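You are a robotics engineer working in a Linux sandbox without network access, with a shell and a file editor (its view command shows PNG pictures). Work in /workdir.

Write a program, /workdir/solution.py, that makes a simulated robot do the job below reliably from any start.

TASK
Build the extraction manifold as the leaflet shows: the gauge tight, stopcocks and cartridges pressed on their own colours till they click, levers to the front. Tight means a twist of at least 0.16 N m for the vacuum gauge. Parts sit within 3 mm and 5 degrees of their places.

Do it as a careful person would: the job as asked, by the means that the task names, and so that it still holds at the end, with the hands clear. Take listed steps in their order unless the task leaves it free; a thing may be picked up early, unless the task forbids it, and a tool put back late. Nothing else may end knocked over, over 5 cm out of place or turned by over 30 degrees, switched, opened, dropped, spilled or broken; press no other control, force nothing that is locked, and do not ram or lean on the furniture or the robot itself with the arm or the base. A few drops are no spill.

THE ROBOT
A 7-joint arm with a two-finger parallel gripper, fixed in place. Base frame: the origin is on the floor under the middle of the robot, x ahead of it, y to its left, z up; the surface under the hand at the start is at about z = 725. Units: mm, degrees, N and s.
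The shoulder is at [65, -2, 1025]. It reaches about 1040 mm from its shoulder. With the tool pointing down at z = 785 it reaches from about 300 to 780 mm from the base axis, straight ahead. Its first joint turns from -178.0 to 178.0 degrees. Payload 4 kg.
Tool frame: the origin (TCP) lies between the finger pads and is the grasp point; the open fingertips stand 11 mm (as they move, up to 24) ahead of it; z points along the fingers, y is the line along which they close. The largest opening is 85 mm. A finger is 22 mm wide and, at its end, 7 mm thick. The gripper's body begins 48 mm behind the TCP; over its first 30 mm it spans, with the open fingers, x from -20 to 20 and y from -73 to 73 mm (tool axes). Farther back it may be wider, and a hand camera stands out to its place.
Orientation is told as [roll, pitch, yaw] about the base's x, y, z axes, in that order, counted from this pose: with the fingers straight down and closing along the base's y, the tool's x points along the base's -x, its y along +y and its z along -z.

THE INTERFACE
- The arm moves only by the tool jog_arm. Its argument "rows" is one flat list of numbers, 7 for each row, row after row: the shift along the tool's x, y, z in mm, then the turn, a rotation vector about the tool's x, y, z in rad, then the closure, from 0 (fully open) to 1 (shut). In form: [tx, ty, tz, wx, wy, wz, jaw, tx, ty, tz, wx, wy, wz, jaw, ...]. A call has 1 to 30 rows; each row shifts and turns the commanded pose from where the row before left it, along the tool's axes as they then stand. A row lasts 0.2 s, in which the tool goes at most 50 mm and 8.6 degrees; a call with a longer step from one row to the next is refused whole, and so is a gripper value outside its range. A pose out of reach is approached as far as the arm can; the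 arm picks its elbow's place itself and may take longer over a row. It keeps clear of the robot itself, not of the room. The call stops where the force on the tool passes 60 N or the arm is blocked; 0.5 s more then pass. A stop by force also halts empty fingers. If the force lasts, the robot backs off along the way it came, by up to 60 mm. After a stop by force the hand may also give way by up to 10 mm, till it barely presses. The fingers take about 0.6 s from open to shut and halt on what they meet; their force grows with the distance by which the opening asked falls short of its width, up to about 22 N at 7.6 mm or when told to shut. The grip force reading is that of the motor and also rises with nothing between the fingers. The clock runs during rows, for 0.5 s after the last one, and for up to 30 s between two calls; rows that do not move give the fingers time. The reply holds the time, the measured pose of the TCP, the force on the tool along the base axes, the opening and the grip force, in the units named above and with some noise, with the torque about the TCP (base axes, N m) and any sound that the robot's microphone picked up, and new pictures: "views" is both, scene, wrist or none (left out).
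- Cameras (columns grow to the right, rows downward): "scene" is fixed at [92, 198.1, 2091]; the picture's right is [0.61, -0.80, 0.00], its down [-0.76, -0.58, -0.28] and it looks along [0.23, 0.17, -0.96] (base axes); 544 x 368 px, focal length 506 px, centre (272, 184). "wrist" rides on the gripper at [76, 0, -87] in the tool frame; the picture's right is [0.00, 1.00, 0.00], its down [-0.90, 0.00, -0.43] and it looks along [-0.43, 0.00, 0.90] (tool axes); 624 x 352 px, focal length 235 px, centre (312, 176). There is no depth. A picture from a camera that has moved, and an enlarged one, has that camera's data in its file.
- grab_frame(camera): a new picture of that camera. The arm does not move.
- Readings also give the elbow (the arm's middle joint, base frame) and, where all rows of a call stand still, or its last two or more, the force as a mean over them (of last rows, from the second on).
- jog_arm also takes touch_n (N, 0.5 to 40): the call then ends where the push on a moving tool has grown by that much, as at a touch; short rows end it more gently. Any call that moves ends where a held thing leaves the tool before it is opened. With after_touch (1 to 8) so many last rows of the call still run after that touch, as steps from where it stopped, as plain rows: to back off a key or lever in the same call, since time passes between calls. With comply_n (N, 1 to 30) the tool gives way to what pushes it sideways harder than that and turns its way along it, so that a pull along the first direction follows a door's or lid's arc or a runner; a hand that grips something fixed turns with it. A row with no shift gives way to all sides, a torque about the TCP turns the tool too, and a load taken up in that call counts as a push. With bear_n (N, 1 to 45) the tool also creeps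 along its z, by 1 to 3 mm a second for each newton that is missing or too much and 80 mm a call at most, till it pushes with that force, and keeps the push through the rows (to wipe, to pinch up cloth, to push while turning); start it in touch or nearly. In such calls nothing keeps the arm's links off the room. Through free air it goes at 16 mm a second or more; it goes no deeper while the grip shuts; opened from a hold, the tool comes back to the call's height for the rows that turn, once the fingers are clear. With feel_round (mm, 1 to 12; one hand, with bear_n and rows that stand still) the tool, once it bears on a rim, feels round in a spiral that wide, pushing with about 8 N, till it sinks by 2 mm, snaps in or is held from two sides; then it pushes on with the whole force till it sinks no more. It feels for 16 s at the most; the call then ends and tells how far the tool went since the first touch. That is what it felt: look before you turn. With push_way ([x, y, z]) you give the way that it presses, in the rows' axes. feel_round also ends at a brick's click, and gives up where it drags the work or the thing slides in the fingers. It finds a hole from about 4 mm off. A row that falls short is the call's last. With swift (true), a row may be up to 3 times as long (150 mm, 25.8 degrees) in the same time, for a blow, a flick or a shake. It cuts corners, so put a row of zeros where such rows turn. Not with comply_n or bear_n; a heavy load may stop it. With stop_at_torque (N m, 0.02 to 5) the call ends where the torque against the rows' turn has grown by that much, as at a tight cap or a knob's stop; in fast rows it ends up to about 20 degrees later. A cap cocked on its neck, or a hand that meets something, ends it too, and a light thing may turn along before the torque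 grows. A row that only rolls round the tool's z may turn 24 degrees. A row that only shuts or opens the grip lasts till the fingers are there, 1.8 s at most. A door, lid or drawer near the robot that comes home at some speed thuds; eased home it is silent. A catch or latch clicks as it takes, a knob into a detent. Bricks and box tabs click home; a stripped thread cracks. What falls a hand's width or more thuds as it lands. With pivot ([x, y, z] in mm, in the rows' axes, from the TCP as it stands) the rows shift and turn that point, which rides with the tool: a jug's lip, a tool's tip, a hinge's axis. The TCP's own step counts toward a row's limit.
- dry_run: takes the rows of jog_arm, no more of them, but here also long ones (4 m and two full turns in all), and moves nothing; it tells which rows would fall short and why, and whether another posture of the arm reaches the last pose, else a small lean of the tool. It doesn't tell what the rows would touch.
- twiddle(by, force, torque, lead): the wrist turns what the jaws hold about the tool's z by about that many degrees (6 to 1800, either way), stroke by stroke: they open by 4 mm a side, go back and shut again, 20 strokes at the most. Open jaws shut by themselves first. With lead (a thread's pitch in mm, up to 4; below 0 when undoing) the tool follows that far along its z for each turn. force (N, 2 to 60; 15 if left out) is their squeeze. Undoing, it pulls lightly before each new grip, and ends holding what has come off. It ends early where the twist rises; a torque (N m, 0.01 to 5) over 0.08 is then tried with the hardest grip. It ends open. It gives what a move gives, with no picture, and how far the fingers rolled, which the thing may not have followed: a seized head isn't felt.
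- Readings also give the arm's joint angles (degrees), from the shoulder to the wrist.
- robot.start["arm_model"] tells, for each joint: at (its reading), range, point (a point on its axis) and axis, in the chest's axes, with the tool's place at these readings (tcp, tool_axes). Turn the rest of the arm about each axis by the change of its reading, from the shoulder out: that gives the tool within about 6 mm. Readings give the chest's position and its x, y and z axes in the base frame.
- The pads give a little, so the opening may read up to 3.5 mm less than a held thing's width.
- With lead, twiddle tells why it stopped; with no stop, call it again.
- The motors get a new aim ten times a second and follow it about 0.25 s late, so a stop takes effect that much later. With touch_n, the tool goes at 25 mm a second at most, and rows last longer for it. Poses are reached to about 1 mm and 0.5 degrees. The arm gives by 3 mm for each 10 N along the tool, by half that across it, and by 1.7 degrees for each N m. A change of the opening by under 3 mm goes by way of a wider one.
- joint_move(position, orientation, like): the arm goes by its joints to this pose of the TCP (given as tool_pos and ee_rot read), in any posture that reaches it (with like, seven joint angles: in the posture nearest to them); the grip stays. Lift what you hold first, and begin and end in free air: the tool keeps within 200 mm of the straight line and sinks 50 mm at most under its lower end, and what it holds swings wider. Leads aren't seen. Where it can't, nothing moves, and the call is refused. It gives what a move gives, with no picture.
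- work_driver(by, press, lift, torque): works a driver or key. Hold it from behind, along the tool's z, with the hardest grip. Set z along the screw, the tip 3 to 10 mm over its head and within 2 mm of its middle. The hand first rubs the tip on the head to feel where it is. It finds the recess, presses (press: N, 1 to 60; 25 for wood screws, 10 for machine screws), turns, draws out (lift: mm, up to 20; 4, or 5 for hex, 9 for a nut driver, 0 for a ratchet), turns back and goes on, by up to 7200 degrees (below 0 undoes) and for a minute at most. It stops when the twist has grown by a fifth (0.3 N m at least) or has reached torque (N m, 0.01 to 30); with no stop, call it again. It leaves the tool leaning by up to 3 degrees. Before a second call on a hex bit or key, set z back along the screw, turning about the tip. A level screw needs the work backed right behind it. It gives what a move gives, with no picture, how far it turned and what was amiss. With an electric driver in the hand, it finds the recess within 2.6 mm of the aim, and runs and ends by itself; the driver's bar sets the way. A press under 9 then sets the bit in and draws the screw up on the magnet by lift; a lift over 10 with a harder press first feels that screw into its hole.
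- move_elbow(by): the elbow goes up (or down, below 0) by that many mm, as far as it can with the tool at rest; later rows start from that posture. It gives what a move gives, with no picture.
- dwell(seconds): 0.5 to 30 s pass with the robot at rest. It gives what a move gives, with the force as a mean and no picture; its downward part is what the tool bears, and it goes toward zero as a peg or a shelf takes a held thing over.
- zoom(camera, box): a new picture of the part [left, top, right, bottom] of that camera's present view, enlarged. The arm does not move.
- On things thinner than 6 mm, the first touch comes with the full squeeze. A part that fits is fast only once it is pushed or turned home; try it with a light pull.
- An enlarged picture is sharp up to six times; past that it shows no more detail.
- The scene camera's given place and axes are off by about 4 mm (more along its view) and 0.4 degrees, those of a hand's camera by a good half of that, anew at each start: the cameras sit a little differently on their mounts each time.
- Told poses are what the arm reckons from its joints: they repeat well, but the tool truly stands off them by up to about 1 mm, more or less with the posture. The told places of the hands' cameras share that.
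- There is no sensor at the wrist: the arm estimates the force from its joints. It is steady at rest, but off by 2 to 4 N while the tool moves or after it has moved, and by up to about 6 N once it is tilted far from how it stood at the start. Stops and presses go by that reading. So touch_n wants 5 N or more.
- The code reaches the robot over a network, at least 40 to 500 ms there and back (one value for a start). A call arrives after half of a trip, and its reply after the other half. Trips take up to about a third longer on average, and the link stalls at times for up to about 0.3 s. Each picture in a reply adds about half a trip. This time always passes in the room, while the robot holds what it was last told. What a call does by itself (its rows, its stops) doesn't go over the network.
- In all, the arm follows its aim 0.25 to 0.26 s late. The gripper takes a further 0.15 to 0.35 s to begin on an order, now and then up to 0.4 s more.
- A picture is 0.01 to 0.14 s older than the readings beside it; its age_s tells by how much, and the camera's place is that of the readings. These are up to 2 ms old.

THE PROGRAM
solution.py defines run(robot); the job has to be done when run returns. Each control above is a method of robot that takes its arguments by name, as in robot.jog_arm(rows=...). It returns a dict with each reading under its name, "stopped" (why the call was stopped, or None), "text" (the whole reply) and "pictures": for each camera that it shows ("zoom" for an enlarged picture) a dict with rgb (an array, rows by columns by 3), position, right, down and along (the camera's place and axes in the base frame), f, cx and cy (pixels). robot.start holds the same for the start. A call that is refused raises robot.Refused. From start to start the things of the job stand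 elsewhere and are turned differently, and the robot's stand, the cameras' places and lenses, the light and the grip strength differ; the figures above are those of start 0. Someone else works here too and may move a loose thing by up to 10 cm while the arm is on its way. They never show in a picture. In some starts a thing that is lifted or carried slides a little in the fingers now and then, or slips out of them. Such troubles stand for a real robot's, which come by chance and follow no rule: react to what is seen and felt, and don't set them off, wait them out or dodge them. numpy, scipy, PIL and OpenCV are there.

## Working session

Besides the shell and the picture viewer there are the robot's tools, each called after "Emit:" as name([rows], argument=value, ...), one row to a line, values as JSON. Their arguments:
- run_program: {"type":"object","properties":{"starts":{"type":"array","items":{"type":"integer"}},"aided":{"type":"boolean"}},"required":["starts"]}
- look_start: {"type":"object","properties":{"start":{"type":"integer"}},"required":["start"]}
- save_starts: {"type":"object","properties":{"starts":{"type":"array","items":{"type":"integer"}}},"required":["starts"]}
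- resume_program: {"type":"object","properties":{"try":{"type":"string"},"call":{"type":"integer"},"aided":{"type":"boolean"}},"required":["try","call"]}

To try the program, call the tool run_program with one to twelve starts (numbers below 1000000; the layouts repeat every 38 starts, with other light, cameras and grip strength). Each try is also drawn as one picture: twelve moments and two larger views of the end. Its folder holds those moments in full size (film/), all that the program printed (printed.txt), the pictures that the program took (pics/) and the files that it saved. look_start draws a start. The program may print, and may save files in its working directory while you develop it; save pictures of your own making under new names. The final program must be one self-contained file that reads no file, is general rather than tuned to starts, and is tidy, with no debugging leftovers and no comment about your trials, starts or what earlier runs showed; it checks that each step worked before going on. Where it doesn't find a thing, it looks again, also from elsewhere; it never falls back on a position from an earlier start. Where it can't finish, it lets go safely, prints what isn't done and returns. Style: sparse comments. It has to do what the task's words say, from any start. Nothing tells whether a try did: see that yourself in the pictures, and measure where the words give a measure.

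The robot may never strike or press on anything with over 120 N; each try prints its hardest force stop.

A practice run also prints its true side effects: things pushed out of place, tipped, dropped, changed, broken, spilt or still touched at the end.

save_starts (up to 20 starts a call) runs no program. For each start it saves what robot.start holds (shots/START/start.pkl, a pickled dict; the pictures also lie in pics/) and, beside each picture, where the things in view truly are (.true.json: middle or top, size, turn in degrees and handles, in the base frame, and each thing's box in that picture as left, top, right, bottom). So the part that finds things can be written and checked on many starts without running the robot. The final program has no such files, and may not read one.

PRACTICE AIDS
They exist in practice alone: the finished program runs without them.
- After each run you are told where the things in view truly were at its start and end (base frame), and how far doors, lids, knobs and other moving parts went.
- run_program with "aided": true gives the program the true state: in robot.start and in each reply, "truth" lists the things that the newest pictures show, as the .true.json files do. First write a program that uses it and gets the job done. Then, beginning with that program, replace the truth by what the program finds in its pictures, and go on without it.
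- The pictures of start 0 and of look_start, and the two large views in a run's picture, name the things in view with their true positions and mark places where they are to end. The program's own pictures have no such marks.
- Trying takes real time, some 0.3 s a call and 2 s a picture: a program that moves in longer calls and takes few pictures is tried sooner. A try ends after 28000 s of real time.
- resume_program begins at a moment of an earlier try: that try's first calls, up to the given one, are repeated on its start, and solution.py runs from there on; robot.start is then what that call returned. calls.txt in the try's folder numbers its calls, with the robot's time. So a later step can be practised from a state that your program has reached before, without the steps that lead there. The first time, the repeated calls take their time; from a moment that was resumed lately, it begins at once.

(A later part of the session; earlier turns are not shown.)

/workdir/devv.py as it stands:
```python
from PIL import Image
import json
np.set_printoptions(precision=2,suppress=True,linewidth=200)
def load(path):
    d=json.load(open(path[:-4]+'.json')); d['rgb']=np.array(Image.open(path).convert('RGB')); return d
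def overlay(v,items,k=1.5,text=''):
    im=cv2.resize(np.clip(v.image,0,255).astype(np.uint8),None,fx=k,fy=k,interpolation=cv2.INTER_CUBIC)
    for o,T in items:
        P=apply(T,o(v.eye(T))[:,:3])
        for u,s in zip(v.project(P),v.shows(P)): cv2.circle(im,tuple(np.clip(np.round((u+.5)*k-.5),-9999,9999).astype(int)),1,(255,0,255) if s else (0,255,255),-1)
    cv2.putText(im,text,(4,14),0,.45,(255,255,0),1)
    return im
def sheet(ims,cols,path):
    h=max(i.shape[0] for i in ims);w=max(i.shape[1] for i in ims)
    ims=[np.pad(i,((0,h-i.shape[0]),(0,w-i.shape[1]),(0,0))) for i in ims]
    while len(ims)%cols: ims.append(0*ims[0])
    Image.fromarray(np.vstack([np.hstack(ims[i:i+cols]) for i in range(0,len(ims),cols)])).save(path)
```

```bash
cd /workdir && cat dev.py && cat tmp/x_drop3.py && cat lg.sh fm.py ed.py
```

```text
# ======== DEV
import time, sys, pickle, base64, traceback, os, io
exec(DEVV)
LOG=open('log.txt','w'); N=[0]; NP=[0]; NV=[0]; TRUTH={}; FITS=open('fits.pkl','wb'); JOB=[None]; DROP={}; LASTV=[None]
def log(*a): print(' '.join(' '.join(str(x) for x in a).split()).replace('[ ','['),file=LOG,flush=True)
def caller(k=2,n=3):
    f=sys._getframe(k);o=[]
    while f and len(o)<n:
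        if f.f_code.co_name not in('call','follow','<lambda>','<listcomp>','w','go','g','hook'): o.append(f.f_code.co_name)
        f=f.f_back
    return '<'.join(o)
def six(T): return np.r_[T[:3,3],yaw_of(T),tilt_of(T)].round(1)
class Spy:
    def __init__(s,r): s.r=r; s.start=r.start; s.Refused=r.Refused
    def __getattr__(s,name):
        def w(**k):
            cut=None
            if name=='jog_arm' and DROP.get(TRUTH.get('step')) is not None and JOB[0].arm.holding and 'bring' in caller(2,4) and len(k['rows'])>28:
                rows=np.reshape(k['rows'],(-1,7)); cut=int(DROP.pop(TRUTH['step'])*len(rows)); rows=np.vstack([rows,0*rows[:4]])[:cut+4].copy(); rows[cut:,6]=1-(JOB[0].arm.width+14)/85; k['rows']=rows.ravel().tolist()
            try: r=getattr(s.r,name)(**k)
            except s.Refused as e: log('REFUSED',name,e); raise
            N[0]+=1
            if cut is not None: r=dict(r,stopped='the held thing left the tool'); log('DROPPED at row',cut)
            if 'truth' in r: TRUTH['l']=r['truth']
            if 'tool_pos' in r:
                known=('clock','tool_pos','ee_rot','force','mean force','moment','gripper_width','grip_force','joint angles','elbow','joints allow','chest')
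                extra=' | '.join('TOUCH' if 'changed by as much' in l else 'TORQUE' if 'torque grew' in l else l[:220] for l in r['text'].split('\n') if not l.startswith(known))
                o=','.join(f'{a[:5]}={b}' for a,b in k.items() if a not in('rows','push_way'))
                j=r['joint angles']
                log(f"#{N[0]} {r['clock']} {name if name!='jog_arm' else len(k['rows'])//7} {caller(2,2)} {o} {r['tool_pos']} {r['ee_rot']} F{r['force']} M{r['moment'][2]} w{r['gripper_width']} j{j[2]:.0f},{j[3]:.0f},{j[6]:.0f} {'>> '+extra if extra else ''}".replace(', ',','))
            return r
        return w
_vi=View.__init__
def hook(s,picture,gains,*a,**k): _vi(s,picture,gains,*a,**k); s.raw=picture['rgb']; s.gains=gains; s.id=None
View.__init__=hook
def keep(view):
    if view.id is None:
        NV[0]+=1; view.id=NV[0]; a=JOB[0].arm
        pickle.dump(('view',view.id,dict(png=cv2.imencode('.png',np.uint8(view.raw))[1],gains=view.gains,T=view.T,told=view.told,f=view.f,centre=view.centre,size=view.size,blinds=view.blinds,linkage=view.linkage,now=a.now,width=a.width,truth=TRUTH.get('l'),call=N[0])),FITS)
    return view.id
_fit=fit
def fit(view,outline,T,slack,*a,**k):
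    Q,s=_fit(view,outline,T,slack,*a,**k)
    if caller(2,1) in('spot','triangulate'): return Q,s
    LASTV[0]=view; NP[0]+=1; nm=outline.__qualname__.split(".")[0].replace('_outline','')
    log(f'fit{NP[0]} {nm} {caller(2,2)} s{s:.2f} d{difference(T,Q).round(1)+0} -> {six(Q)}')
    pickle.dump(('fit',NP[0],dict(view=keep(view),name=nm,by=caller(2,2),step=TRUTH.get('step'),T=T,Q=Q,s=s,pts=outline(view.eye(Q))[:,:3])),FITS); FITS.flush()
    return Q,s
def record(view,outline,Q,s,nm):
    NP[0]+=1; log(f'fit{NP[0]} {nm} s{s:.2f} -> {six(Q)}')
    pickle.dump(('fit',NP[0],dict(view=keep(view),name=nm,by=nm,step=TRUTH.get('step'),T=Q,Q=Q,s=s,pts=outline(view.eye(Q))[:,:3])),FITS); FITS.flush()
_spot=spot
def spot(view,shape,point,radius,*a):
    F=_spot(view,shape,point,radius,*a); record(view,shape,*F[0],f'spot{radius}'); return F
_tri=triangulate
def triangulate(a,b,shape,T):
    Q,s=_tri(a,b,shape,T); record(b,shape,Q,s,'tri'); return Q,s
_seek=Rescuer.seek
def hook(self,part):
    log('SEEK',part.name,self.lost[part].round()); T=_seek(self,part); c=mid(part,T); t=truth_of(part.name); t=min(t,key=lambda t:np.linalg.norm(t[0]-c)) if t else None
    log('FOUND',part.name,c.round(),'tilt %.0f'%tilt_of(T),*(('err',(c-t[0]).round(1),'true tilt',t[2]) if t else ())); return T
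Rescuer.seek=hook
_choose=Handler.choose
def hook(self,part,start,lift,target,options):
    g,p=_choose(self,part,start,lift,target,options)
    if 'set_right' in caller(2,2): e=self.where(target)@p; log('PLAN',target and target.name,'leans %.0f %.0f'%(180-tilt_of(start@g),180-tilt_of(e@g)),'along %.1f'%g[2,1],'to',six(e))
    return g,p
Handler.choose=hook
def truth_of(name):
    return [(t['centre'],t['yaw'],t['tilt'],t['foot_top_z']) for t in TRUTH.get('l',[]) if t['name'].endswith(name.rstrip(' 1234'))]
def mid(part,T): return apply(T,(part.corners.min(0)+part.corners.max(0))/2)
_ch=Handler.check_hold
def hook(self,*a,**k):
    h=self.held.copy(); r=_ch(self,*a,**k); T=self.arm.now@self.held; c=mid(self.part,T)
    t=truth_of(self.part.name); t=min(t,key=lambda t:np.linalg.norm(t[0]-c)) if t else None
    d=difference(np.eye(4),self.held@inv(h)).round(1)+0
    log('HOLD',self.part.name,f'SLID {d}' if d.any() else '','tilt %.1f'%tilt_of(T),*(('err',(c-t[0]).round(1),'yaw %.1f'%wrap(yaw_of(T)-t[1]),'true tilt',t[2]) if t else ())); return r
Handler.check_hold=hook
_steps=Job.steps
def state(job):
    d={k:v for k,v in vars(job).items() if k not in('arm','eyes','hold')}
    return d,(job.eyes.mount,job.eyes.scene_error),job.eyes.seat,job.eyes.gains,job.arm.jaw,job.arm.aim,job.arm.holding
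ALL={p.name:p for p in [GAUGE,*LARGE,*TUBES,*STOPCOCKS.values(),*CARTRIDGES.values()]}
class Pk(pickle.Pickler):
    def persistent_id(s,o): return o.name if isinstance(o,Thing) else None
class Up(pickle.Unpickler):
    def persistent_load(s,i): return ALL[i]
def steps(self):
    out=[]; L=_steps(self); JOB[0]=self
    if STATE:
        name,N[0],(d,(self.eyes.mount,self.eyes.scene_error),self.eyes.seat,self.eyes.gains,self.arm.jaw,self.arm.aim,self.arm.holding)=Up(io.BytesIO(base64.b64decode(STATE))).load()
        N[0]=(CALL or N[0])+3
        if AT: name=AT; self.arm.aim=self.arm.now; self.arm.jaw=1-self.arm.width/85
        vars(self).update(d); L=L[[n for n,_ in L].index(name):]
    if UNTIL: L=L[:[n for n,_ in L].index(UNTIL)+1]
    L=[(n,f) for n,f in L if not any(s and s in n for s in SKIP.split(','))]
    return L
def attempt(self,name,step):
    log(f'=== {name} at call {N[0]} real {time.time()-T0:.0f}'); TRUTH['step']=name; save(self); return _attempt(self,name,step)
def save(self):
    with open(f'state_{N[0]}.pkl','wb') as o: Pk(o).dump((TRUTH['step'],N[0],state(self)))
_attempt=Job.attempt; Job.attempt=attempt; _ti=Trouble.__init__
def hook(s,*a): _ti(s,*a); log('!!!',TRUTH.get('step'),a,caller(2,4),'TRUTH',truth_of(TRUTH.get('step','?')))
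Trouble.__init__=hook
_regain=Rescuer.regain
def hook(self,part): log('== regain at call',N[0]); save(self); _regain(self,part); log('== regained',getattr(self.places[part][0],'name',None),f'real {time.time()-T0:.0f}')
Rescuer.regain=hook
Job.steps=steps
_run=run; T0=time.time()
def run(robot):
    s=Spy(robot)
    if STATE:
        s.start=dict(robot.dwell(seconds=.5)); s.start['arm_model']=ARM
        s.start['pictures']={c:robot.grab_frame(camera=c)['pictures'][c] for c in('scene','wrist')}
    try: _run(s)
    finally: log(f'END real {time.time()-T0:.0f}')

RNG=np.random.default_rng(int(time.time()*1000)%99999)
def _run(robot):
    job=Job(robot); steps=dict(job.steps()); cs=list(RNG.permutation(list(PORTS)))
    steps['finding the things'](); steps['reading the colours']()
    lid=job.places[LID]; rack=job.places[RACK]; names=['tube %d'%RNG.integers(1,5),cs[0]+' cartridge',cs[1]+' stopcock','gauge']
    for name in names:
        part=ALL[name]; DROP[name]=RNG.uniform(.25,.55); TRUTH['step']=name; log('===',name)
        job.places[LID]=(TANK,LID_HOME); job.places[RACK]=(TANK,RACK_HOME)
        with suppress(Trouble): steps[name]()
        job.places[LID]=lid; job.places[RACK]=rack
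        for _ in range(3):
            with suppress(Trouble): job.back_off()
            if part not in job.lost: break
            try: job.regain(part)
            except Trouble as e:
                if 'be found' in str(e): break
        with suppress(Trouble): job.back_off()
        job.lost.pop(part,None)
#!/bin/bash
# lg.sh run pattern [width]
for d in $(ls -d runs/$1*); do echo "## $d"; grep -E "$2" $d/log.txt | cut -c1-${3:-200}; done
import sys,glob,pickle
exec(''.join(open(f).read() for f in sorted(glob.glob('src/*.py')))); exec(open('devv.py').read())
def records(run):
    d=(glob.glob(f'runs/{run}') or sorted(glob.glob(f'runs/{run}*')))[-1]; R={'view':{},'fit':{}}
    with open(d+'/fits.pkl','rb') as f:
        while True:
            try: k,i,v=pickle.load(f)
            except (EOFError,pickle.UnpicklingError): break
            R.setdefault(k,{})[i]=v
    return R
def view_of(R,i):
    d=R['view'][i]; v=View.__new__(View); vars(v).update(d)
    if 'linkage' not in d:
        v.linkage=[b for b in v.blinds if b[2][1]==75]; v.blinds=[b for b in v.blinds if b[2][1]!=75]
    v.raw=cv2.imdecode(d['png'],1); v.image=cv2.GaussianBlur(np.float32(v.raw)*np.float32(d['gains']),(0,0),0.7); return v
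if __name__=='__main__':
    R=records(sys.argv[1]); ims=[]
    for n in sys.argv[4:]:
        if n[0]=='v': ims.append(overlay(view_of(R,int(n[1:])),[],float(sys.argv[3]),n)); continue
        f=R['fit'][int(n)]; v=view_of(R,f['view'])
        ims.append(overlay(v,[(lambda e:f['pts'],f['Q'])],float(sys.argv[3]),f"{n} #{v.call} {f['by']} {f['s']:.2f}"))
    sheet(ims,int(sys.argv[2]),'tmp/m.png')
V='src/a_vision.py';A='src/b_arm.py';J='src/c_job.py'
def sub(f,a,b,n=1):
    s=open(f).read(); assert a in s,(f,a); open(f,'w').write(s.replace(a,b,n))
def span(f,a,b,new):
    s=open(f).read(); i=s.index(a); j=s.index(b,i) if b else len(s); open(f,'w').write(s[:i]+new+s[j:])
```

```bash
cd /workdir && ls runs | tail -8; ./lg.sh 023 "===|!!!|regain|SEEK|FOUND|PLAN|DROPPED|force" 190
```

```text
022_start47
022_start48
022_start50
022_start51
023_start41
023_start42
023_start43
023_start48
## runs/023_start41
=== tube 1
DROPPED at row 8
!!! tube 1 ('it slipped out of the fingers',) travel<travel<bring<fit_tube TRUTH [([301.0, 553.0, 758.0], -60.0, 0, [725.0, 791.0]), ([117.0, 626.0, 763.0], -37.0, 0, [730.0, 796.0]), ([151.
== regain at call 31
SEEK tube 1 [406. 505. 894.]
!!! tube 1 ("it can't be found",) seek<regain<_run<run TRUTH [([301.0, 553.0, 758.0], -60.0, 0, [725.0, 791.0]), ([117.0, 626.0, 763.0], -37.0, 0, [730.0, 796.0]), ([151.0, 601.0, 763.0], -3
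=== green cartridge
DROPPED at row 3
!!! green cartridge ('it slipped out of the fingers',) travel<travel<bring<fit_cartridge TRUTH [([503.0, 373.0, 735.0], -127.0, 84, [719.0, 751.0])]
== regain at call 184
SEEK green cartridge [489. 389. 923.]
FOUND green cartridge [503. 374. 735.] tilt 87 err [-0. 1. -0.1] true tilt 84
!!! green cartridge ("it lies where the fingers can't get at it",) set_right<regain<_run<run TRUTH [([503.0, 373.0, 735.0], -127.0, 84, [719.0, 751.0])]
== regain at call 189
SEEK green cartridge [489. 389. 923.]
FOUND green cartridge [503. 374. 734.] tilt 84 err [0.3 0.8 -0.7] true tilt 84
!!! green cartridge ("it lies where the fingers can't get at it",) set_right<regain<_run<run TRUTH [([503.0, 373.0, 735.0], -127.0, 84, [719.0, 751.0])]
== regain at call 194
SEEK green cartridge [489. 389. 923.]
FOUND green cartridge [503. 374. 735.] tilt 83 err [0.1 1.1 -0.1] true tilt 84
!!! green cartridge ("it lies where the fingers can't get at it",) set_right<regain<_run<run TRUTH [([503.0, 373.0, 735.0], -127.0, 84, [719.0, 751.0])]
=== red stopcock
DROPPED at row 5
!!! red stopcock ('it slipped out of the fingers',) travel<travel<bring<fit_stopcock TRUTH [([535.0, 250.0, 758.0], -61.0, 90, [749.0, 768.0])]
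== regain at call 211
SEEK red stopcock [572. 306. 879.]
## runs/023_start42
=== tube 3
DROPPED at row 5
!!! tube 3 ('it slipped out of the fingers',) travel<travel<bring<fit_tube TRUTH [([87.0, 736.0, 763.0], -55.0, 0, [730.0, 796.0]), ([219.0, 620.0, 758.0], -66.0, 0, [725.0, 791.0]), ([136.0
== regain at call 30
SEEK tube 3 [296. 556. 895.]
FOUND tube 3 [219. 620. 758.] tilt 0 err [-0.2 -0.3 0.3] true tilt 0
PLAN tube stand leans 0 0 along -0.0 to [112. 701.6 730. 95.7 0. ]
#51 93.3 5 set_right<regain [218.6,620.0,814.8] [0.0,0.1,-145.3] F[-1.8,0.8,-1.8] M0.17 w15.7 j-7,57,-45
fit63 tube_shape set_right<regain s0.85 d[-0.8 0. -0.3 0.6 0.6 0. ] -> [111.6 701.9 774.8 95.3 0.9]
== regained tube stand real 80
=== yellow cartridge
DROPPED at row 4
!!! yellow cartridge ('it slipped out of the fingers',) travel<travel<bring<fit_cartridge TRUTH [([489.0, 397.0, 745.0], -116.0, 108, [721.0, 768.0])]
== regain at call 79
SEEK yellow cartridge [489. 422. 913.]
FOUND yellow cartridge [489. 397. 745.] tilt 108 err [-0.1 0.2 0. ] true tilt 108
!!! yellow cartridge ('it is out of reach',) choose<set_right<regain<_run TRUTH [([489.0, 397.0, 745.0], -114.0, 108, [721.0, 769.0])]
PLAN None leans 10 30 along 0.0 to [329.6 377.4 732. -124.9 88.2]
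#91 159.6 15 close_on<set_right touch=9 [478.9,410.7,795.4] [-3.2,-10.0,141.9] F[-1.7,0.1,2.7] M0.0 w27.6 j6,76,-65 >> stops so far: 1,the hardest at 64 N | stopped in row 3: the force on th
!!! yellow cartridge ('the fingers met something',) close_on<set_right<regain<_run TRUTH [([489.0, 397.0, 745.0], -114.0, 108, [721.0, 769.0])]
== regain at call 92
SEEK yellow cartridge [489. 422. 913.]
FOUND yellow cartridge [489. 398. 745.] tilt 108 err [-0.2 0.6 0.4] true tilt 108
!!! yellow cartridge ('it is out of reach',) choose<set_right<regain<_run TRUTH [([489.0, 397.0, 745.0], -114.0, 108, [721.0, 769.0])]
PLAN None leans 10 30 along -0.0 to [329.6 377.4 732. -134.4 88. ]
#104 186.8 15 close_on<set_right touch=9 [479.4,410.7,794.9] [-3.5,-10.1,142.0] F[-1.6,-4.5,6.2] M0.0 w28.7 j6,76,-65 >> stops so far: 2,the hardest at 64 N | stopped in row 4: the force on 
!!! yellow cartridge ('the fingers met something',) close_on<set_right<regain<_run TRUTH [([489.0, 397.0, 745.0], -114.0, 108, [721.0, 769.0])]
== regain at call 105
SEEK yellow cartridge [489. 422. 913.]
FOUND yellow cartridge [489. 397. 745.] tilt 108 err [-0.2 0.1 0.3] true tilt 108
!!! yellow cartridge ('it is out of reach',) choose<set_right<regain<_run TRUTH [([489.0, 397.0, 745.0], -114.0, 108, [721.0, 769.0])]
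PLAN None leans 10 30 along -0.0 to [329.7 377.4 732. -135.9 87.8]
#117 213.9 15 close_on<set_right touch=9 [479.3,410.8,795.1] [-3.5,-10.2,142.3] F[-1.5,-2.0,4.6] M0.15 w28.3 j6,76,-64 >> stops so far: 3,the hardest at 66 N | stopped in row 4: the force on
!!! yellow cartridge ('the fingers met something',) close_on<set_right<regain<_run TRUTH [([489.0, 397.0, 745.0], -114.0, 108, [721.0, 769.0])]
=== green stopcock
DROPPED at row 12
!!! green stopcock ('it slipped out of the fingers',) travel<travel<bring<fit_stopcock TRUTH [([344.0, 397.0, 736.0], -101.0, 90, [725.0, 747.0])]
== regain at call 130
SEEK green stopcock [449. 406. 879.]
## runs/023_start43
=== tube 4
DROPPED at row 6
!!! tube 4 ('it slipped out of the fingers',) travel<travel<bring<fit_tube TRUTH [([104.0, 706.0, 763.0], -47.0, 0, [730.0, 796.0]), ([132.0, 676.0, 763.0], -47.0, 0, [730.0, 796.0]), ([161.
== regain at call 33
SEEK tube 4 [396. 437. 896.]
FOUND tube 4 [312. 487. 772.] tilt 16 err [-0.2 -0.2 0.2] true tilt 16
!!! tube 4 ("it lies where the fingers can't get at it",) set_right<regain<_run<run TRUTH [([104.0, 706.0, 763.0], -47.0, 0, [730.0, 796.0]), ([132.0, 676.0, 763.0], -47.0, 0, [730.0, 796.0]
== regain at call 48
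SEEK tube 4 [396. 437. 896.]
FOUND tube 4 [312. 487. 772.] tilt 16 err [-0.1 -0.2 0.3] true tilt 16
!!! tube 4 ("it lies where the fingers can't get at it",) set_right<regain<_run<run TRUTH [([104.0, 706.0, 763.0], -47.0, 0, [730.0, 796.0]), ([132.0, 676.0, 763.0], -47.0, 0, [730.0, 796.0]
== regain at call 62
SEEK tube 4 [396. 437. 896.]
FOUND tube 4 [312. 487. 772.] tilt 16 err [-0.2 -0.4 0.4] true tilt 16
!!! tube 4 ("it lies where the fingers can't get at it",) set_right<regain<_run<run TRUTH [([104.0, 706.0, 763.0], -47.0, 0, [730.0, 796.0]), ([132.0, 676.0, 763.0], -47.0, 0, [730.0, 796.0]
=== red cartridge
DROPPED at row 9
!!! red cartridge ('it slipped out of the fingers',) travel<travel<bring<fit_cartridge TRUTH [([326.0, 446.0, 746.0], -111.0, 89, [733.0, 760.0])]
== regain at call 87
SEEK red cartridge [288. 477. 922.]
FOUND red cartridge [326. 447. 746.] tilt 89 err [-0.1 -0.1 0.5] true tilt 89
!!! red cartridge ('it is out of reach',) choose<set_right<regain<_run TRUTH [([326.0, 447.0, 746.0], -111.0, 89, [733.0, 759.0])]
PLAN None leans 10 10 along -1.0 to [212.2 506.3 733.2 22.8 89.3]
#102 203.1 5 set_right<regain [325.7,447.3,776.8] [0.3,-9.8,-109.9] F[-0.2,-1.5,-0.7] M-0.15 w70.0 j24,79,24
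#104 207.7 4 set_right<regain [178.0,517.6,754.2] [0.3,10.2,-113.0] F[-1.6,-1.4,0.7] M0.13 w70.0 j18,101,10
#105 210.1 10 set_right<regain touch=7 [178.4,516.4,743.1] [0.2,10.2,-113.0] F[0.3,1.3,0.3] M0.05 w70.0 j17,101,11 >> TOUCH
SEEK red cartridge [180. 520. 734.]
FOUND red cartridge [181. 522. 733.] tilt 88 err [-0.2 0.1 0.3] true tilt 89
PLAN fittings stand leans 50 38 along 0.0 to [644.6 311.6 728. -83.7 0. ]
#121 241.5 5 set_right<regain [153.0,533.7,770.8] [0.1,49.9,157.6] F[0.9,-1.4,0.6] M-0.02 w15.2 j86,62,-93
fit119 cartridge_shape set_right<regain s0.60 d[2.3 -1.7 0.3 -1.9 -3.2 0. ] -> [643.4 309.8 774.1 -83.5 3.8]
== regained fittings stand real 188
=== blue stopcock
DROPPED at row 6
!!! blue stopcock ('it slipped out of the fingers',) travel<travel<bring<fit_stopcock TRUTH [([397.0, 249.0, 730.0], 140.0, 90, [721.0, 740.0])]
== regain at call 147
SEEK blue stopcock [403. 430. 879.]
## runs/023_start48
=== tube 4
DROPPED at row 5
!!! tube 4 ('it slipped out of the fingers',) travel<travel<bring<fit_tube TRUTH [([276.0, 499.0, 733.0], -66.0, 90, [724.0, 742.0]), ([175.0, 537.0, 763.0], -60.0, 0, [730.0, 796.0]), ([195
== regain at call 35
SEEK tube 4 [306. 388. 896.]
FOUND tube 4 [276. 499. 732.] tilt 89 err [-0.2 -0.1 -0.5] true tilt 90
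PLAN tube stand leans 35 54 along 0.0 to [153.3 573.6 730. 149.4 0. ]
#56 98.0 4 set_right<regain [300.0,509.8,772.1] [-0.5,-35.0,-155.1] F[-0.8,-0.7,-0.4] M-0.01 w15.6 j22,33,-23
fit79 tube_shape set_right<regain s0.68 d[3. -0.1 0.4 0.2 -2.2 0. ] -> [150.8 574.2 775. 149.5 2.2]
== regained tube stand real 93
=== green cartridge
DROPPED at row 3
!!! green cartridge ('it slipped out of the fingers',) travel<travel<bring<fit_cartridge TRUTH [([465.0, 282.0, 733.0], -71.0, 89, [720.0, 746.0])]
== regain at call 84
SEEK green cartridge [419. 301. 915.]
FOUND green cartridge [465. 282. 733.] tilt 90 err [-0.3 0.3 0.2] true tilt 89
!!! green cartridge ('it is out of reach',) choose<set_right<regain<_run TRUTH [([465.0, 282.0, 733.0], -71.0, 89, [720.0, 746.0])]
PLAN None leans 0 0 along 0.0 to [518.7 370.4 733.6 29.7 89.6]
#96 173.2 5 set_right<regain [445.0,276.2,771.4] [0.1,0.0,-161.5] F[-1.0,0.2,-0.4] M-0.13 w14.8 j24,101,6
#98 179.1 4 set_right<regain [488.8,417.8,762.1] [0.4,0.1,122.5] F[0.8,0.6,2.7] M-0.13 w14.8 j43,72,-75
#99 181.7 10 set_right<regain touch=7 [488.6,418.7,749.7] [0.4,0.2,122.5] F[0.4,1.4,3.3] M-0.11 w14.8 j42,72,-75 >> TOUCH
SEEK green cartridge [500. 400. 734.]
FOUND green cartridge [499. 401. 733.] tilt 89 err [-0.7 0.1 -0.1] true tilt 89
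PLAN fittings stand leans 60 29 along 0.0 to [571.9 287.5 728. -53.5 0. ]
#114 211.4 4 set_right<regain [481.8,428.0,768.2] [0.2,59.8,123.6] F[1.0,-0.5,-0.3] M0.02 w17.2 j74,29,-109
!!! green cartridge ('it slipped out of the fingers',) travel<travel<set_right<regain TRUTH [([421.0, 455.0, 733.0], -131.0, 89, [720.0, 746.0])]
== regain at call 117
SEEK green cartridge [508. 388. 889.]
FOUND green cartridge [421. 455. 732.] tilt 89 err [0. 0.1 -0.7] true tilt 89
PLAN fittings stand leans 35 54 along -0.0 to [571.7 287.1 728. 156.5 0. ]
#139 261.7 4 set_right<regain [398.9,472.4,771.9] [-0.1,35.0,142.1] F[1.0,2.3,-1.3] M-0.33 w15.2 j72,69,-82
fit114 cartridge_shape set_right<regain s0.78 d[0. -1. -0.9 -1.4 -0.2 0. ] -> [572.4 288.3 771.8 156.5 1.4]
== regained fittings stand real 196
=== blue stopcock
DROPPED at row 13
!!! blue stopcock ('it slipped out of the fingers',) travel<travel<bring<fit_stopcock TRUTH [([536.0, 208.0, 740.0], 67.0, 89, [727.0, 754.0])]
== regain at call 165
SEEK blue stopcock [393. 320. 880.]
```

```bash
cd /workdir && grep -nE "tank|^#(8[5-9]|9[0-3]) " runs/023_start42/log.txt | cut -c1-330 | head -40; echo; grep -nE " tank " runs/023_start41/log.txt | cut -c1-200; ls runs/023_start42 runs/023_start42/film | head -40
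```

```text
1:fit1 tank <genexpr><recognise s0.87 d[2.3 3.5 11.2 0. 0. -1.4] -> [387.8 507.3 736.2 -169.4 0. ]
2:fit2 tank <genexpr><recognise s0.87 d[-3.1 2.1 11.2 0. 0. -1.4] -> [387.8 507.3 736.2 -169.4 0. ]
3:fit3 tank <genexpr><recognise s0.18 d[-3.1 3.2 12.7 0. 0. -1.4] -> [370.5 503.7 737.7 -169.4 0. ]
19:fit18 tank sight<find_things s0.05 d[-3.5 2.2 -0.3 0. 0. -0.1] -> [392.5 508.5 724.7 -169.5 0. ]
20:fit19 tank <genexpr><recognise s0.93 d[2. -0.3 -0.2 0. 0. -1.5] -> [394.1 499.8 724.8 -169.5 0. ]
21:fit20 tank <genexpr><recognise s0.93 d[-5.8 -1.2 -0.2 0. 0. -1.5] -> [394.1 499.8 724.8 -169.5 0. ]
22:fit21 tank <genexpr><recognise s0.18 d[-1. 0.1 -0.2 0. 0. -1.5] -> [407.6 502.4 724.8 10.5 0. ]
24:fit22 tank sight<find_things s0.90 d[-2.2 2.4 0.1 0. 0. 0. ] -> [396.7 497.9 724.9 -169.5 0. ]
26:fit23 tank sight<find_things s0.98 d[3.3 0.7 0.2 0. 0. 0. ] -> [393.6 496.6 725.1 -169.5 0. ]
27:fit24 tank calibrate<find_things s0.93 d[0.5 1. -0.1 0.1 -0.2 -0.6] -> [393.8 498.8 724.7 -170. 0.2]
28:fit25 tank calibrate<find_things s0.90 d[0.3 -0.1 0. -0.1 -0.2 0. ] -> [396.5 498. 724.9 -169.5 0.2]
29:fit26 tank calibrate<find_things s0.98 d[0. -0.1 -0.1 -0.1 -0.1 0. ] -> [393.5 496.7 725. -169.5 0.1]
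142:#86 152.1 12 travel<travel [475.6,407.7,802.2] [0.1,-10.0,141.5] F[-0.7,0.4,-1.5] M0.03 w28.0 j7,72,-67
143:#87 153.0 1 close_on<set_right [476.5,408.3,795.5] [-1.0,-10.0,141.8] F[-3.5,-2.1,9.6] M-0.02 w27.6 j7,74,-66
144:#88 155.3 8 align<close_on [476.9,408.5,794.6] [-1.8,-10.2,141.7] F[-4.4,-5.7,22.6] M0.02 w27.3 j6,75,-66
145:#89 156.8 4 align<close_on [477.2,408.6,794.9] [-1.4,-9.9,141.7] F[-8.2,-9.6,37.1] M-0.01 w26.9 j7,74,-66
146:#90 158.3 4 align<close_on [477.2,408.8,794.7] [-1.8,-10.0,141.7] F[-8.6,-10.4,49.3] M-0.01 w26.2 j6,74,-66
147:#91 159.6 15 close_on<set_right touch=9 [478.9,410.7,795.4] [-3.2,-10.0,141.9] F[-1.7,0.1,2.7] M0.0 w27.6 j6,76,-65 >> stops so far: 1,the hardest at 64 N | stopped in row 3: the force on the tool passed its limit at 64 N (the readings are from after the stop); the commanded pose is now the measured one
149:#92 161.7 7 travel<travel [480.2,412.7,943.1] [-2.1,-10.3,141.7] F[-0.5,1.1,-1.1] M0.13 w28.0 j8,64,-71 >> stops so far: 1,the hardest at 64 N
152:#93 163.6 6 travel<travel [489.2,422.5,885.6] [1.0,0.2,144.6] F[-0.4,2.2,-1.0] M0.11 w28.0 j12,63,-74 >> stops so far: 1,the hardest at 64 N

1:fit1 tank <genexpr><recognise s0.98 d[1.4 0. -0.7 0. 0. -1.6] -> [504.9 396.6 724.3 -145.6 0. ]
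2:fit2 tank <genexpr><recognise s0.98 d[-4.1 0.9 -0.7 0. 0. -1.6] -> [504.9 396.6 724.3 -145.6 0. ]
3:fit3 tank <genexpr><recognise s0.11 d[1.9 -0.5 -0.5 0. 0. -1.6] -> [486.8 384.2 724.5 -145.6 0. ]
19:fit18 tank sight<find_things s0.96 d[-1.8 -3.5 1. 0. 0. 0.2] -> [504.2 400.5 726. -145.4 0. ]
21:fit19 tank sight<find_things s0.76 d[-4.5 0.4 0. 0. 0. -0.1] -> [508.1 402.7 726. -145.5 0. ]
23:fit20 tank sight<find_things s0.90 d[1.7 3.7 0.5 0. 0. 0.1] -> [508.9 398.7 726.5 -145.4 0. ]
24:fit21 tank calibrate<find_things s0.94 d[0.3 0. 0. 0.1 -0.3 -0.1] -> [504. 400.3 726. -145.5 0.3]
25:fit22 tank calibrate<find_things s0.76 d[0. -0.2 0. -0.1 0. 0. ] -> [508. 402.8 726. -145.5 0.1]
26:fit23 tank calibrate<find_things s0.90 d[-0.1 0. 0. 0. 0.1 0. ] -> [508.9 398.8 726.5 -145.4 0.1]
runs/023_start42:
calls.txt
film
film.png
fits.pkl
log.txt
pics
printed.txt
solution.py
state_105.pkl
state_130.pkl
state_30.pkl
state_79.pkl
state_92.pkl

runs/023_start42/film:
00_0s.png
01_13s.png
02_35s.png
03_56s.png
04_71s.png
05_90s.png
06_114s.png
07_138s.png
08_170s.png
09_201s.png
10_240s.png
11_257s.png
```

View /workdir/runs/023_start42/film.png

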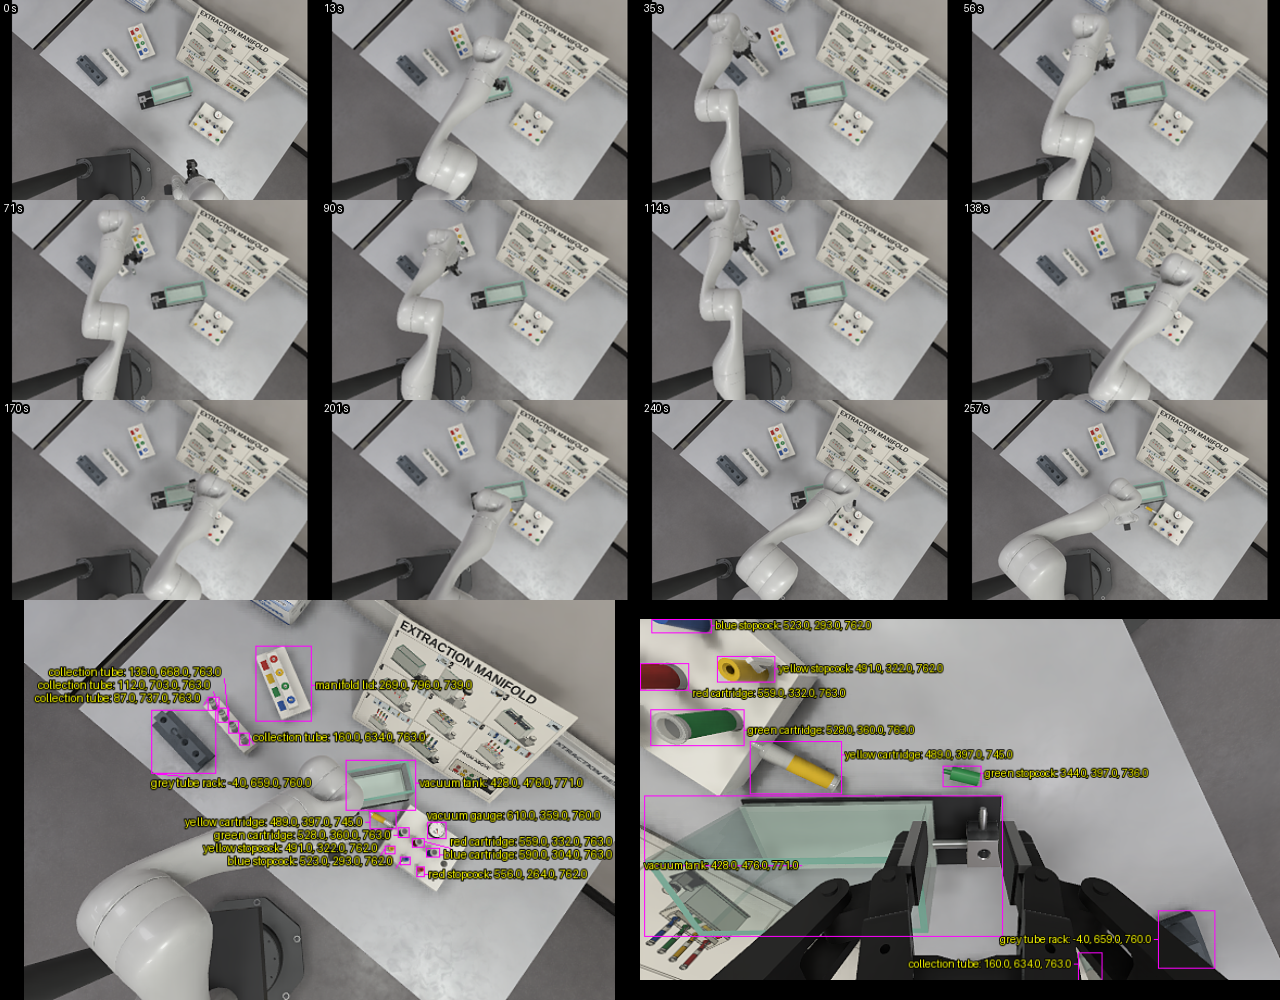

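```bash
cd /workdir && awk '/SEEK tube 1/,/be found/' runs/023_start41/log.txt | grep -vE "^#" | awk '{print $1,$2,$3,$5,$6,$7,$9}' | awk '{x=substr($4,2)+0; y=$5+0; d=sqrt((x-301)^2+(y-553)^2); if (d<60) print $0, "NEAR"}' | head -20;  awk '/SEEK tube 1/,/be found/' runs/023_start41/log.txt | grep -E "spot110|spot150" | cut -c1-80 | tail -32
```

```text
fit117 spot30 s0.69 [308.9 559.6 723.7 0.6] NEAR
fit118 spot45 s0.59 [303.9 537.1 739. 125.7] NEAR
fit119 tri s0.12 [306.3 529.8 719.4 132.6] NEAR
fit120 tri s0.13 [304.7 529.9 715.8 124.8] NEAR
fit121 tri s0.20 [300.7 550.2 761.4 3.6] NEAR
fit122 tri s0.27 [303.3 543.9 760.2 17.3] NEAR
fit123 tri s0.11 [303.9 534.5 714.7 35. NEAR
fit178 spot110 s0.52 [297. 544. 753.8 161.3] NEAR
fit109 spot150 s0.30 -> [78.2 -254.8 707.6 -16.4 37.3]
fit110 spot150 s0.34 -> [724.9 -179. 685.4 -20.1 76.3]
fit111 spot150 s0.48 -> [-222. -172.7 672.7 31.1 107.4]
fit114 spot150 s0.28 -> [891. -394.6 758.6 47.7 49. ]
fit115 spot150 s0.59 -> [404.8 373.1 728.3 -39.9 152.8]
fit127 spot150 s0.65 -> [798.2 532.8 821.2 9.6 106.5]
fit134 spot150 s0.74 -> [244.6 443.3 743.8 -168.3 80. ]
fit141 spot150 s0.67 -> [548.7 240.7 788.5 149.7 148.3]
fit143 spot150 s0.47 -> [339.2 660.6 679. 34.1 8.5]
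fit145 spot150 s0.42 -> [563.1 307.3 668.6 6.6 54. ]
fit146 spot150 s0.52 -> [642.1 639.6 671.9 108.2 53.7]
fit153 spot150 s0.48 -> [42.8 237.8 739.5 -5. 16.8]
fit155 spot150 s0.48 -> [88. 673.1 702.8 -128.8 149.3]
fit157 spot150 s0.46 -> [31.7 582.6 716.9 42.6 38.6]
fit159 spot150 s0.32 -> [504.6 -21.9 770.4 148.1 120.6]
fit160 spot150 s0.50 -> [29.4 233.9 708.4 -1.8 46. ]
fit162 spot150 s0.32 -> [-107.2 879.1 779.8 95.9 18.8]
fit163 spot150 s0.42 -> [23.1 32.8 710.7 -119.4 165. ]
fit164 spot150 s0.40 -> [722.2 -69.4 786. 31.1 133.8]
fit165 spot150 s0.49 -> [956.3 106.7 772.6 33.3 85.3]
fit167 spot150 s0.41 -> [-4.5 -11.6 705.8 -114.8 171.4]
fit168 spot150 s0.44 -> [994.4 92.1 733.5 -2.6 107.2]
fit169 spot150 s0.23 -> [493.3 -136.7 656.5 -83.9 160.6]
fit170 spot150 s0.36 -> [102.1 -195.1 667.3 -103.6 165.4]
fit171 spot150 s0.42 -> [684.3 -200. 677. 142.6 124.5]
fit172 spot150 s0.43 -> [-215.3 -159.6 663.4 -94.4 161. ]
fit173 spot150 s0.24 -> [923.4 -285. 711.9 -117.8 128.3]
fit174 spot110 s0.43 -> [359.3 379. 728.8 32.6 54.4]
fit175 spot110 s0.55 -> [568.2 633.5 770. 56. 90.8]
fit176 spot110 s0.46 -> [364.2 402.2 767.7 -50.7 52.7]
fit177 spot110 s0.78 -> [247.6 444.3 747. -135.4 49.2]
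fit178 spot110 s0.52 -> [297. 544. 753.8 79.7 161.3]
```

```bash
cd /workdir && python3 fm.py 023_start41 2 1 117 118 121 178 && grep -B3 -A12 "^fit118 " runs/023_start41/log.txt | cut -c1-150
```

```text
fit116 spot30 s0.57 -> [404.7 373.2 728.4 -49.1 152.7]
fit117 spot30 s0.69 -> [308.9 559.6 723.7 38.6 0.6]
#108 222.0 13 travel<travel [306.0,556.9,886.7] [-0.1,-0.2,-73.9] F[-0.6,0.3,-0.8] M-0.18 w42.0 j7,62,44
fit118 spot45 s0.59 -> [303.9 537.1 739. 95.1 125.7]
#110 227.8 17 travel<travel [304.3,537.4,862.6] [-0.2,-0.1,25.5] F[-1.7,-0.6,-0.3] M-0.19 w42.0 j-16,68,131
fit119 tri s0.12 -> [306.3 529.8 719.4 -80.7 132.6]
fit120 tri s0.13 -> [304.7 529.9 715.8 -83. 124.8]
fit121 tri s0.20 -> [300.7 550.2 761.4 -82. 3.6]
fit122 tri s0.27 -> [303.3 543.9 760.2 98.1 17.3]
fit123 tri s0.11 -> [303.9 534.5 714.7 -79. 35. ]
fit124 spot30 s0.19 -> [475.6 389.2 751.4 37.2 167.1]
fit125 spot30 s0.19 -> [388.8 413. 728.8 109.9 86.1]
fit126 spot30 s0.46 -> [350. 370.3 707.2 -94.7 36.6]
fit127 spot150 s0.65 -> [798.2 532.8 821.2 9.6 106.5]
fit128 spot30 s0.54 -> [806.3 521. 825.8 -31.1 148.3]
fit129 spot30 s0.59 -> [607. 633.8 723. 75.9 100.1]
```

View /workdir/tmp/m.png

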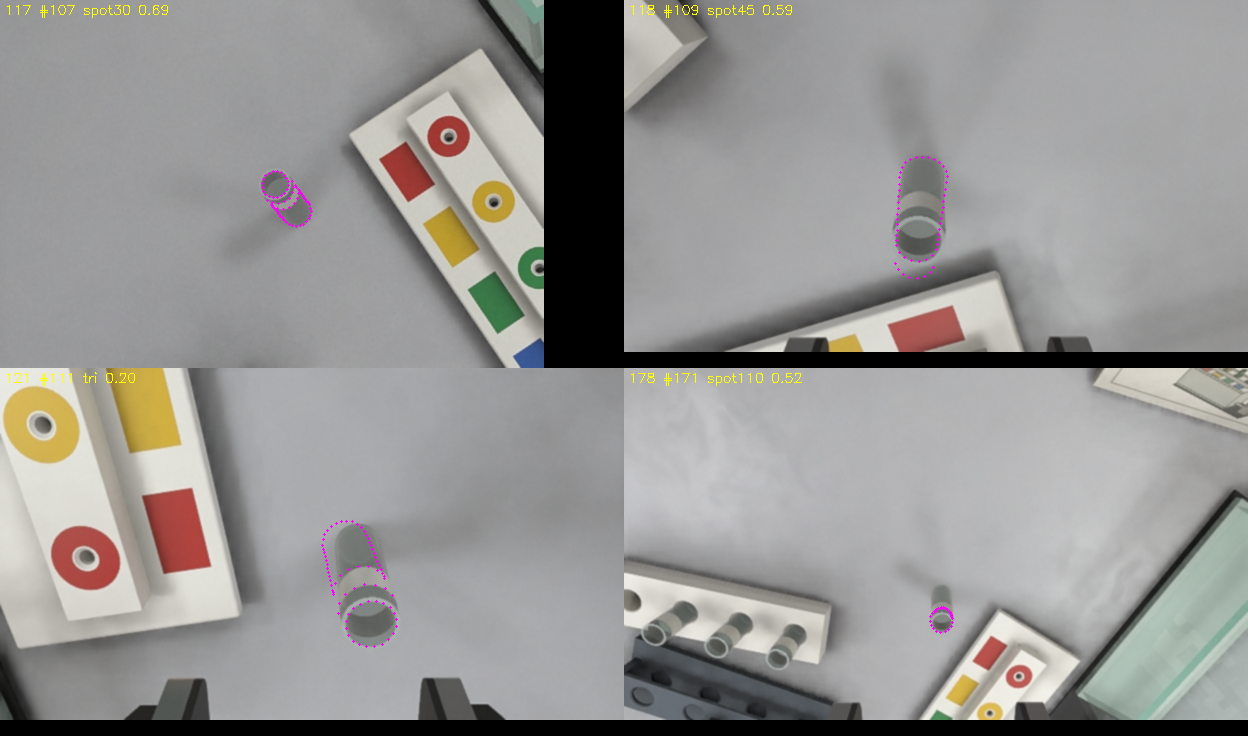

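```bash
cd /workdir && grep -h -m2 -iE "changed by as much" runs/01[0-9]*/calls.txt runs/00[0-9]*/log.txt runs/00[0-9]*/printed.txt 2>/dev/null | head -3 | cut -c1-400; head -5 runs/023_start42/calls.txt | cut -c1-200; grep -h "END" runs/019*/log.txt; tail -n2 runs/019_start38/log.txt | cut -c1-100; grep -h "slipped" -B3 runs/023_start48/log.txt | sed -n 9,14p | cut -c1-330
```

```text
#42 61.0 14 lower<fit_gauge {'touch_n': 7} [631.9,-48.8,805.0] [0.6,-0.1,-44.6] F[-1.3,-0.1,0.9] M0.17 w39.6 j-34,76,118 stopped in row 14: the force on the tool changed by as much as was asked; the commanded pose now lies on the r
#81 149.9 27 lower<fit_rack {'touch_n': 7} [485.3,-44.5,812.8] [-0.2,-2.7,88.0] F[0.3,1.4,0.6] M0.16 w16.0 j22,109,-62 stopped in row 27: the force on the tool changed by as much as was asked; the commanded pose now lies on the r
jog_arm  2.32 stopped in row 13: the force on the tool changed by as much as was asked; the commanded pose now lies on the row's line, as far along as the tool got clock: 249.3 | tool_pos: [473.3, 405.8, 802.6] | ee_rot: [0.0, 0.2, -24.0] | force: [-0.2, 1.8, -0.5] | moment: [-0.29, 0.0, -0.17] | gripper_width: 39.9 | grip_force: 32.5 | joint angles: [47.9, 50.2, 7.0, 75.3, -6.7, 55.0, 116.5] | jo
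1 0.1 s grab_frame
2 1.1 s zoom
3 1.9 s zoom
4 2.6 s zoom
5 3.3 s zoom
END real 553
END real 528
END real 650
END real 654
END real 632
END real 535
END real 567
END real 51
#381 583.9 5 travel<travel [492.5,396.0,983.4] [-0.1,0.0,-37.7] F[0.0,-0.8,-1.7] M0.3 w27.6 j-5,58,9
END real 553
!!! green cartridge ('it slipped out of the fingers',) travel<travel<bring<fit_cartridge TRUTH [([465.0, 282.0, 733.0], -71.0, 89, [720.0, 746.0])]
--
#113 209.9 2 grip<close_on [481.6,427.7,748.7] [0.3,59.9,123.6] F[0.8,1.7,2.1] M-0.21 w17.2 j74,27,-110
#114 211.4 4 set_right<regain [481.8,428.0,768.2] [0.2,59.8,123.6] F[1.0,-0.5,-0.3] M0.02 w17.2 j74,29,-109
#115 213.5 27 travel<travel [492.5,412.4,909.4] [-0.1,51.7,122.6] F[0.6,0.6,1.3] M-0.17 w0.0 j76,42,-96 >> stopped in row 8: the held thing left the tool; the commanded pose is now the measured one
!!! green cartridge ('it slipped out of the fingers',) travel<travel<set_right<regain TRUTH [([421.0, 455.0, 733.0], -131.0, 89, [720.0, 746.0])]
```

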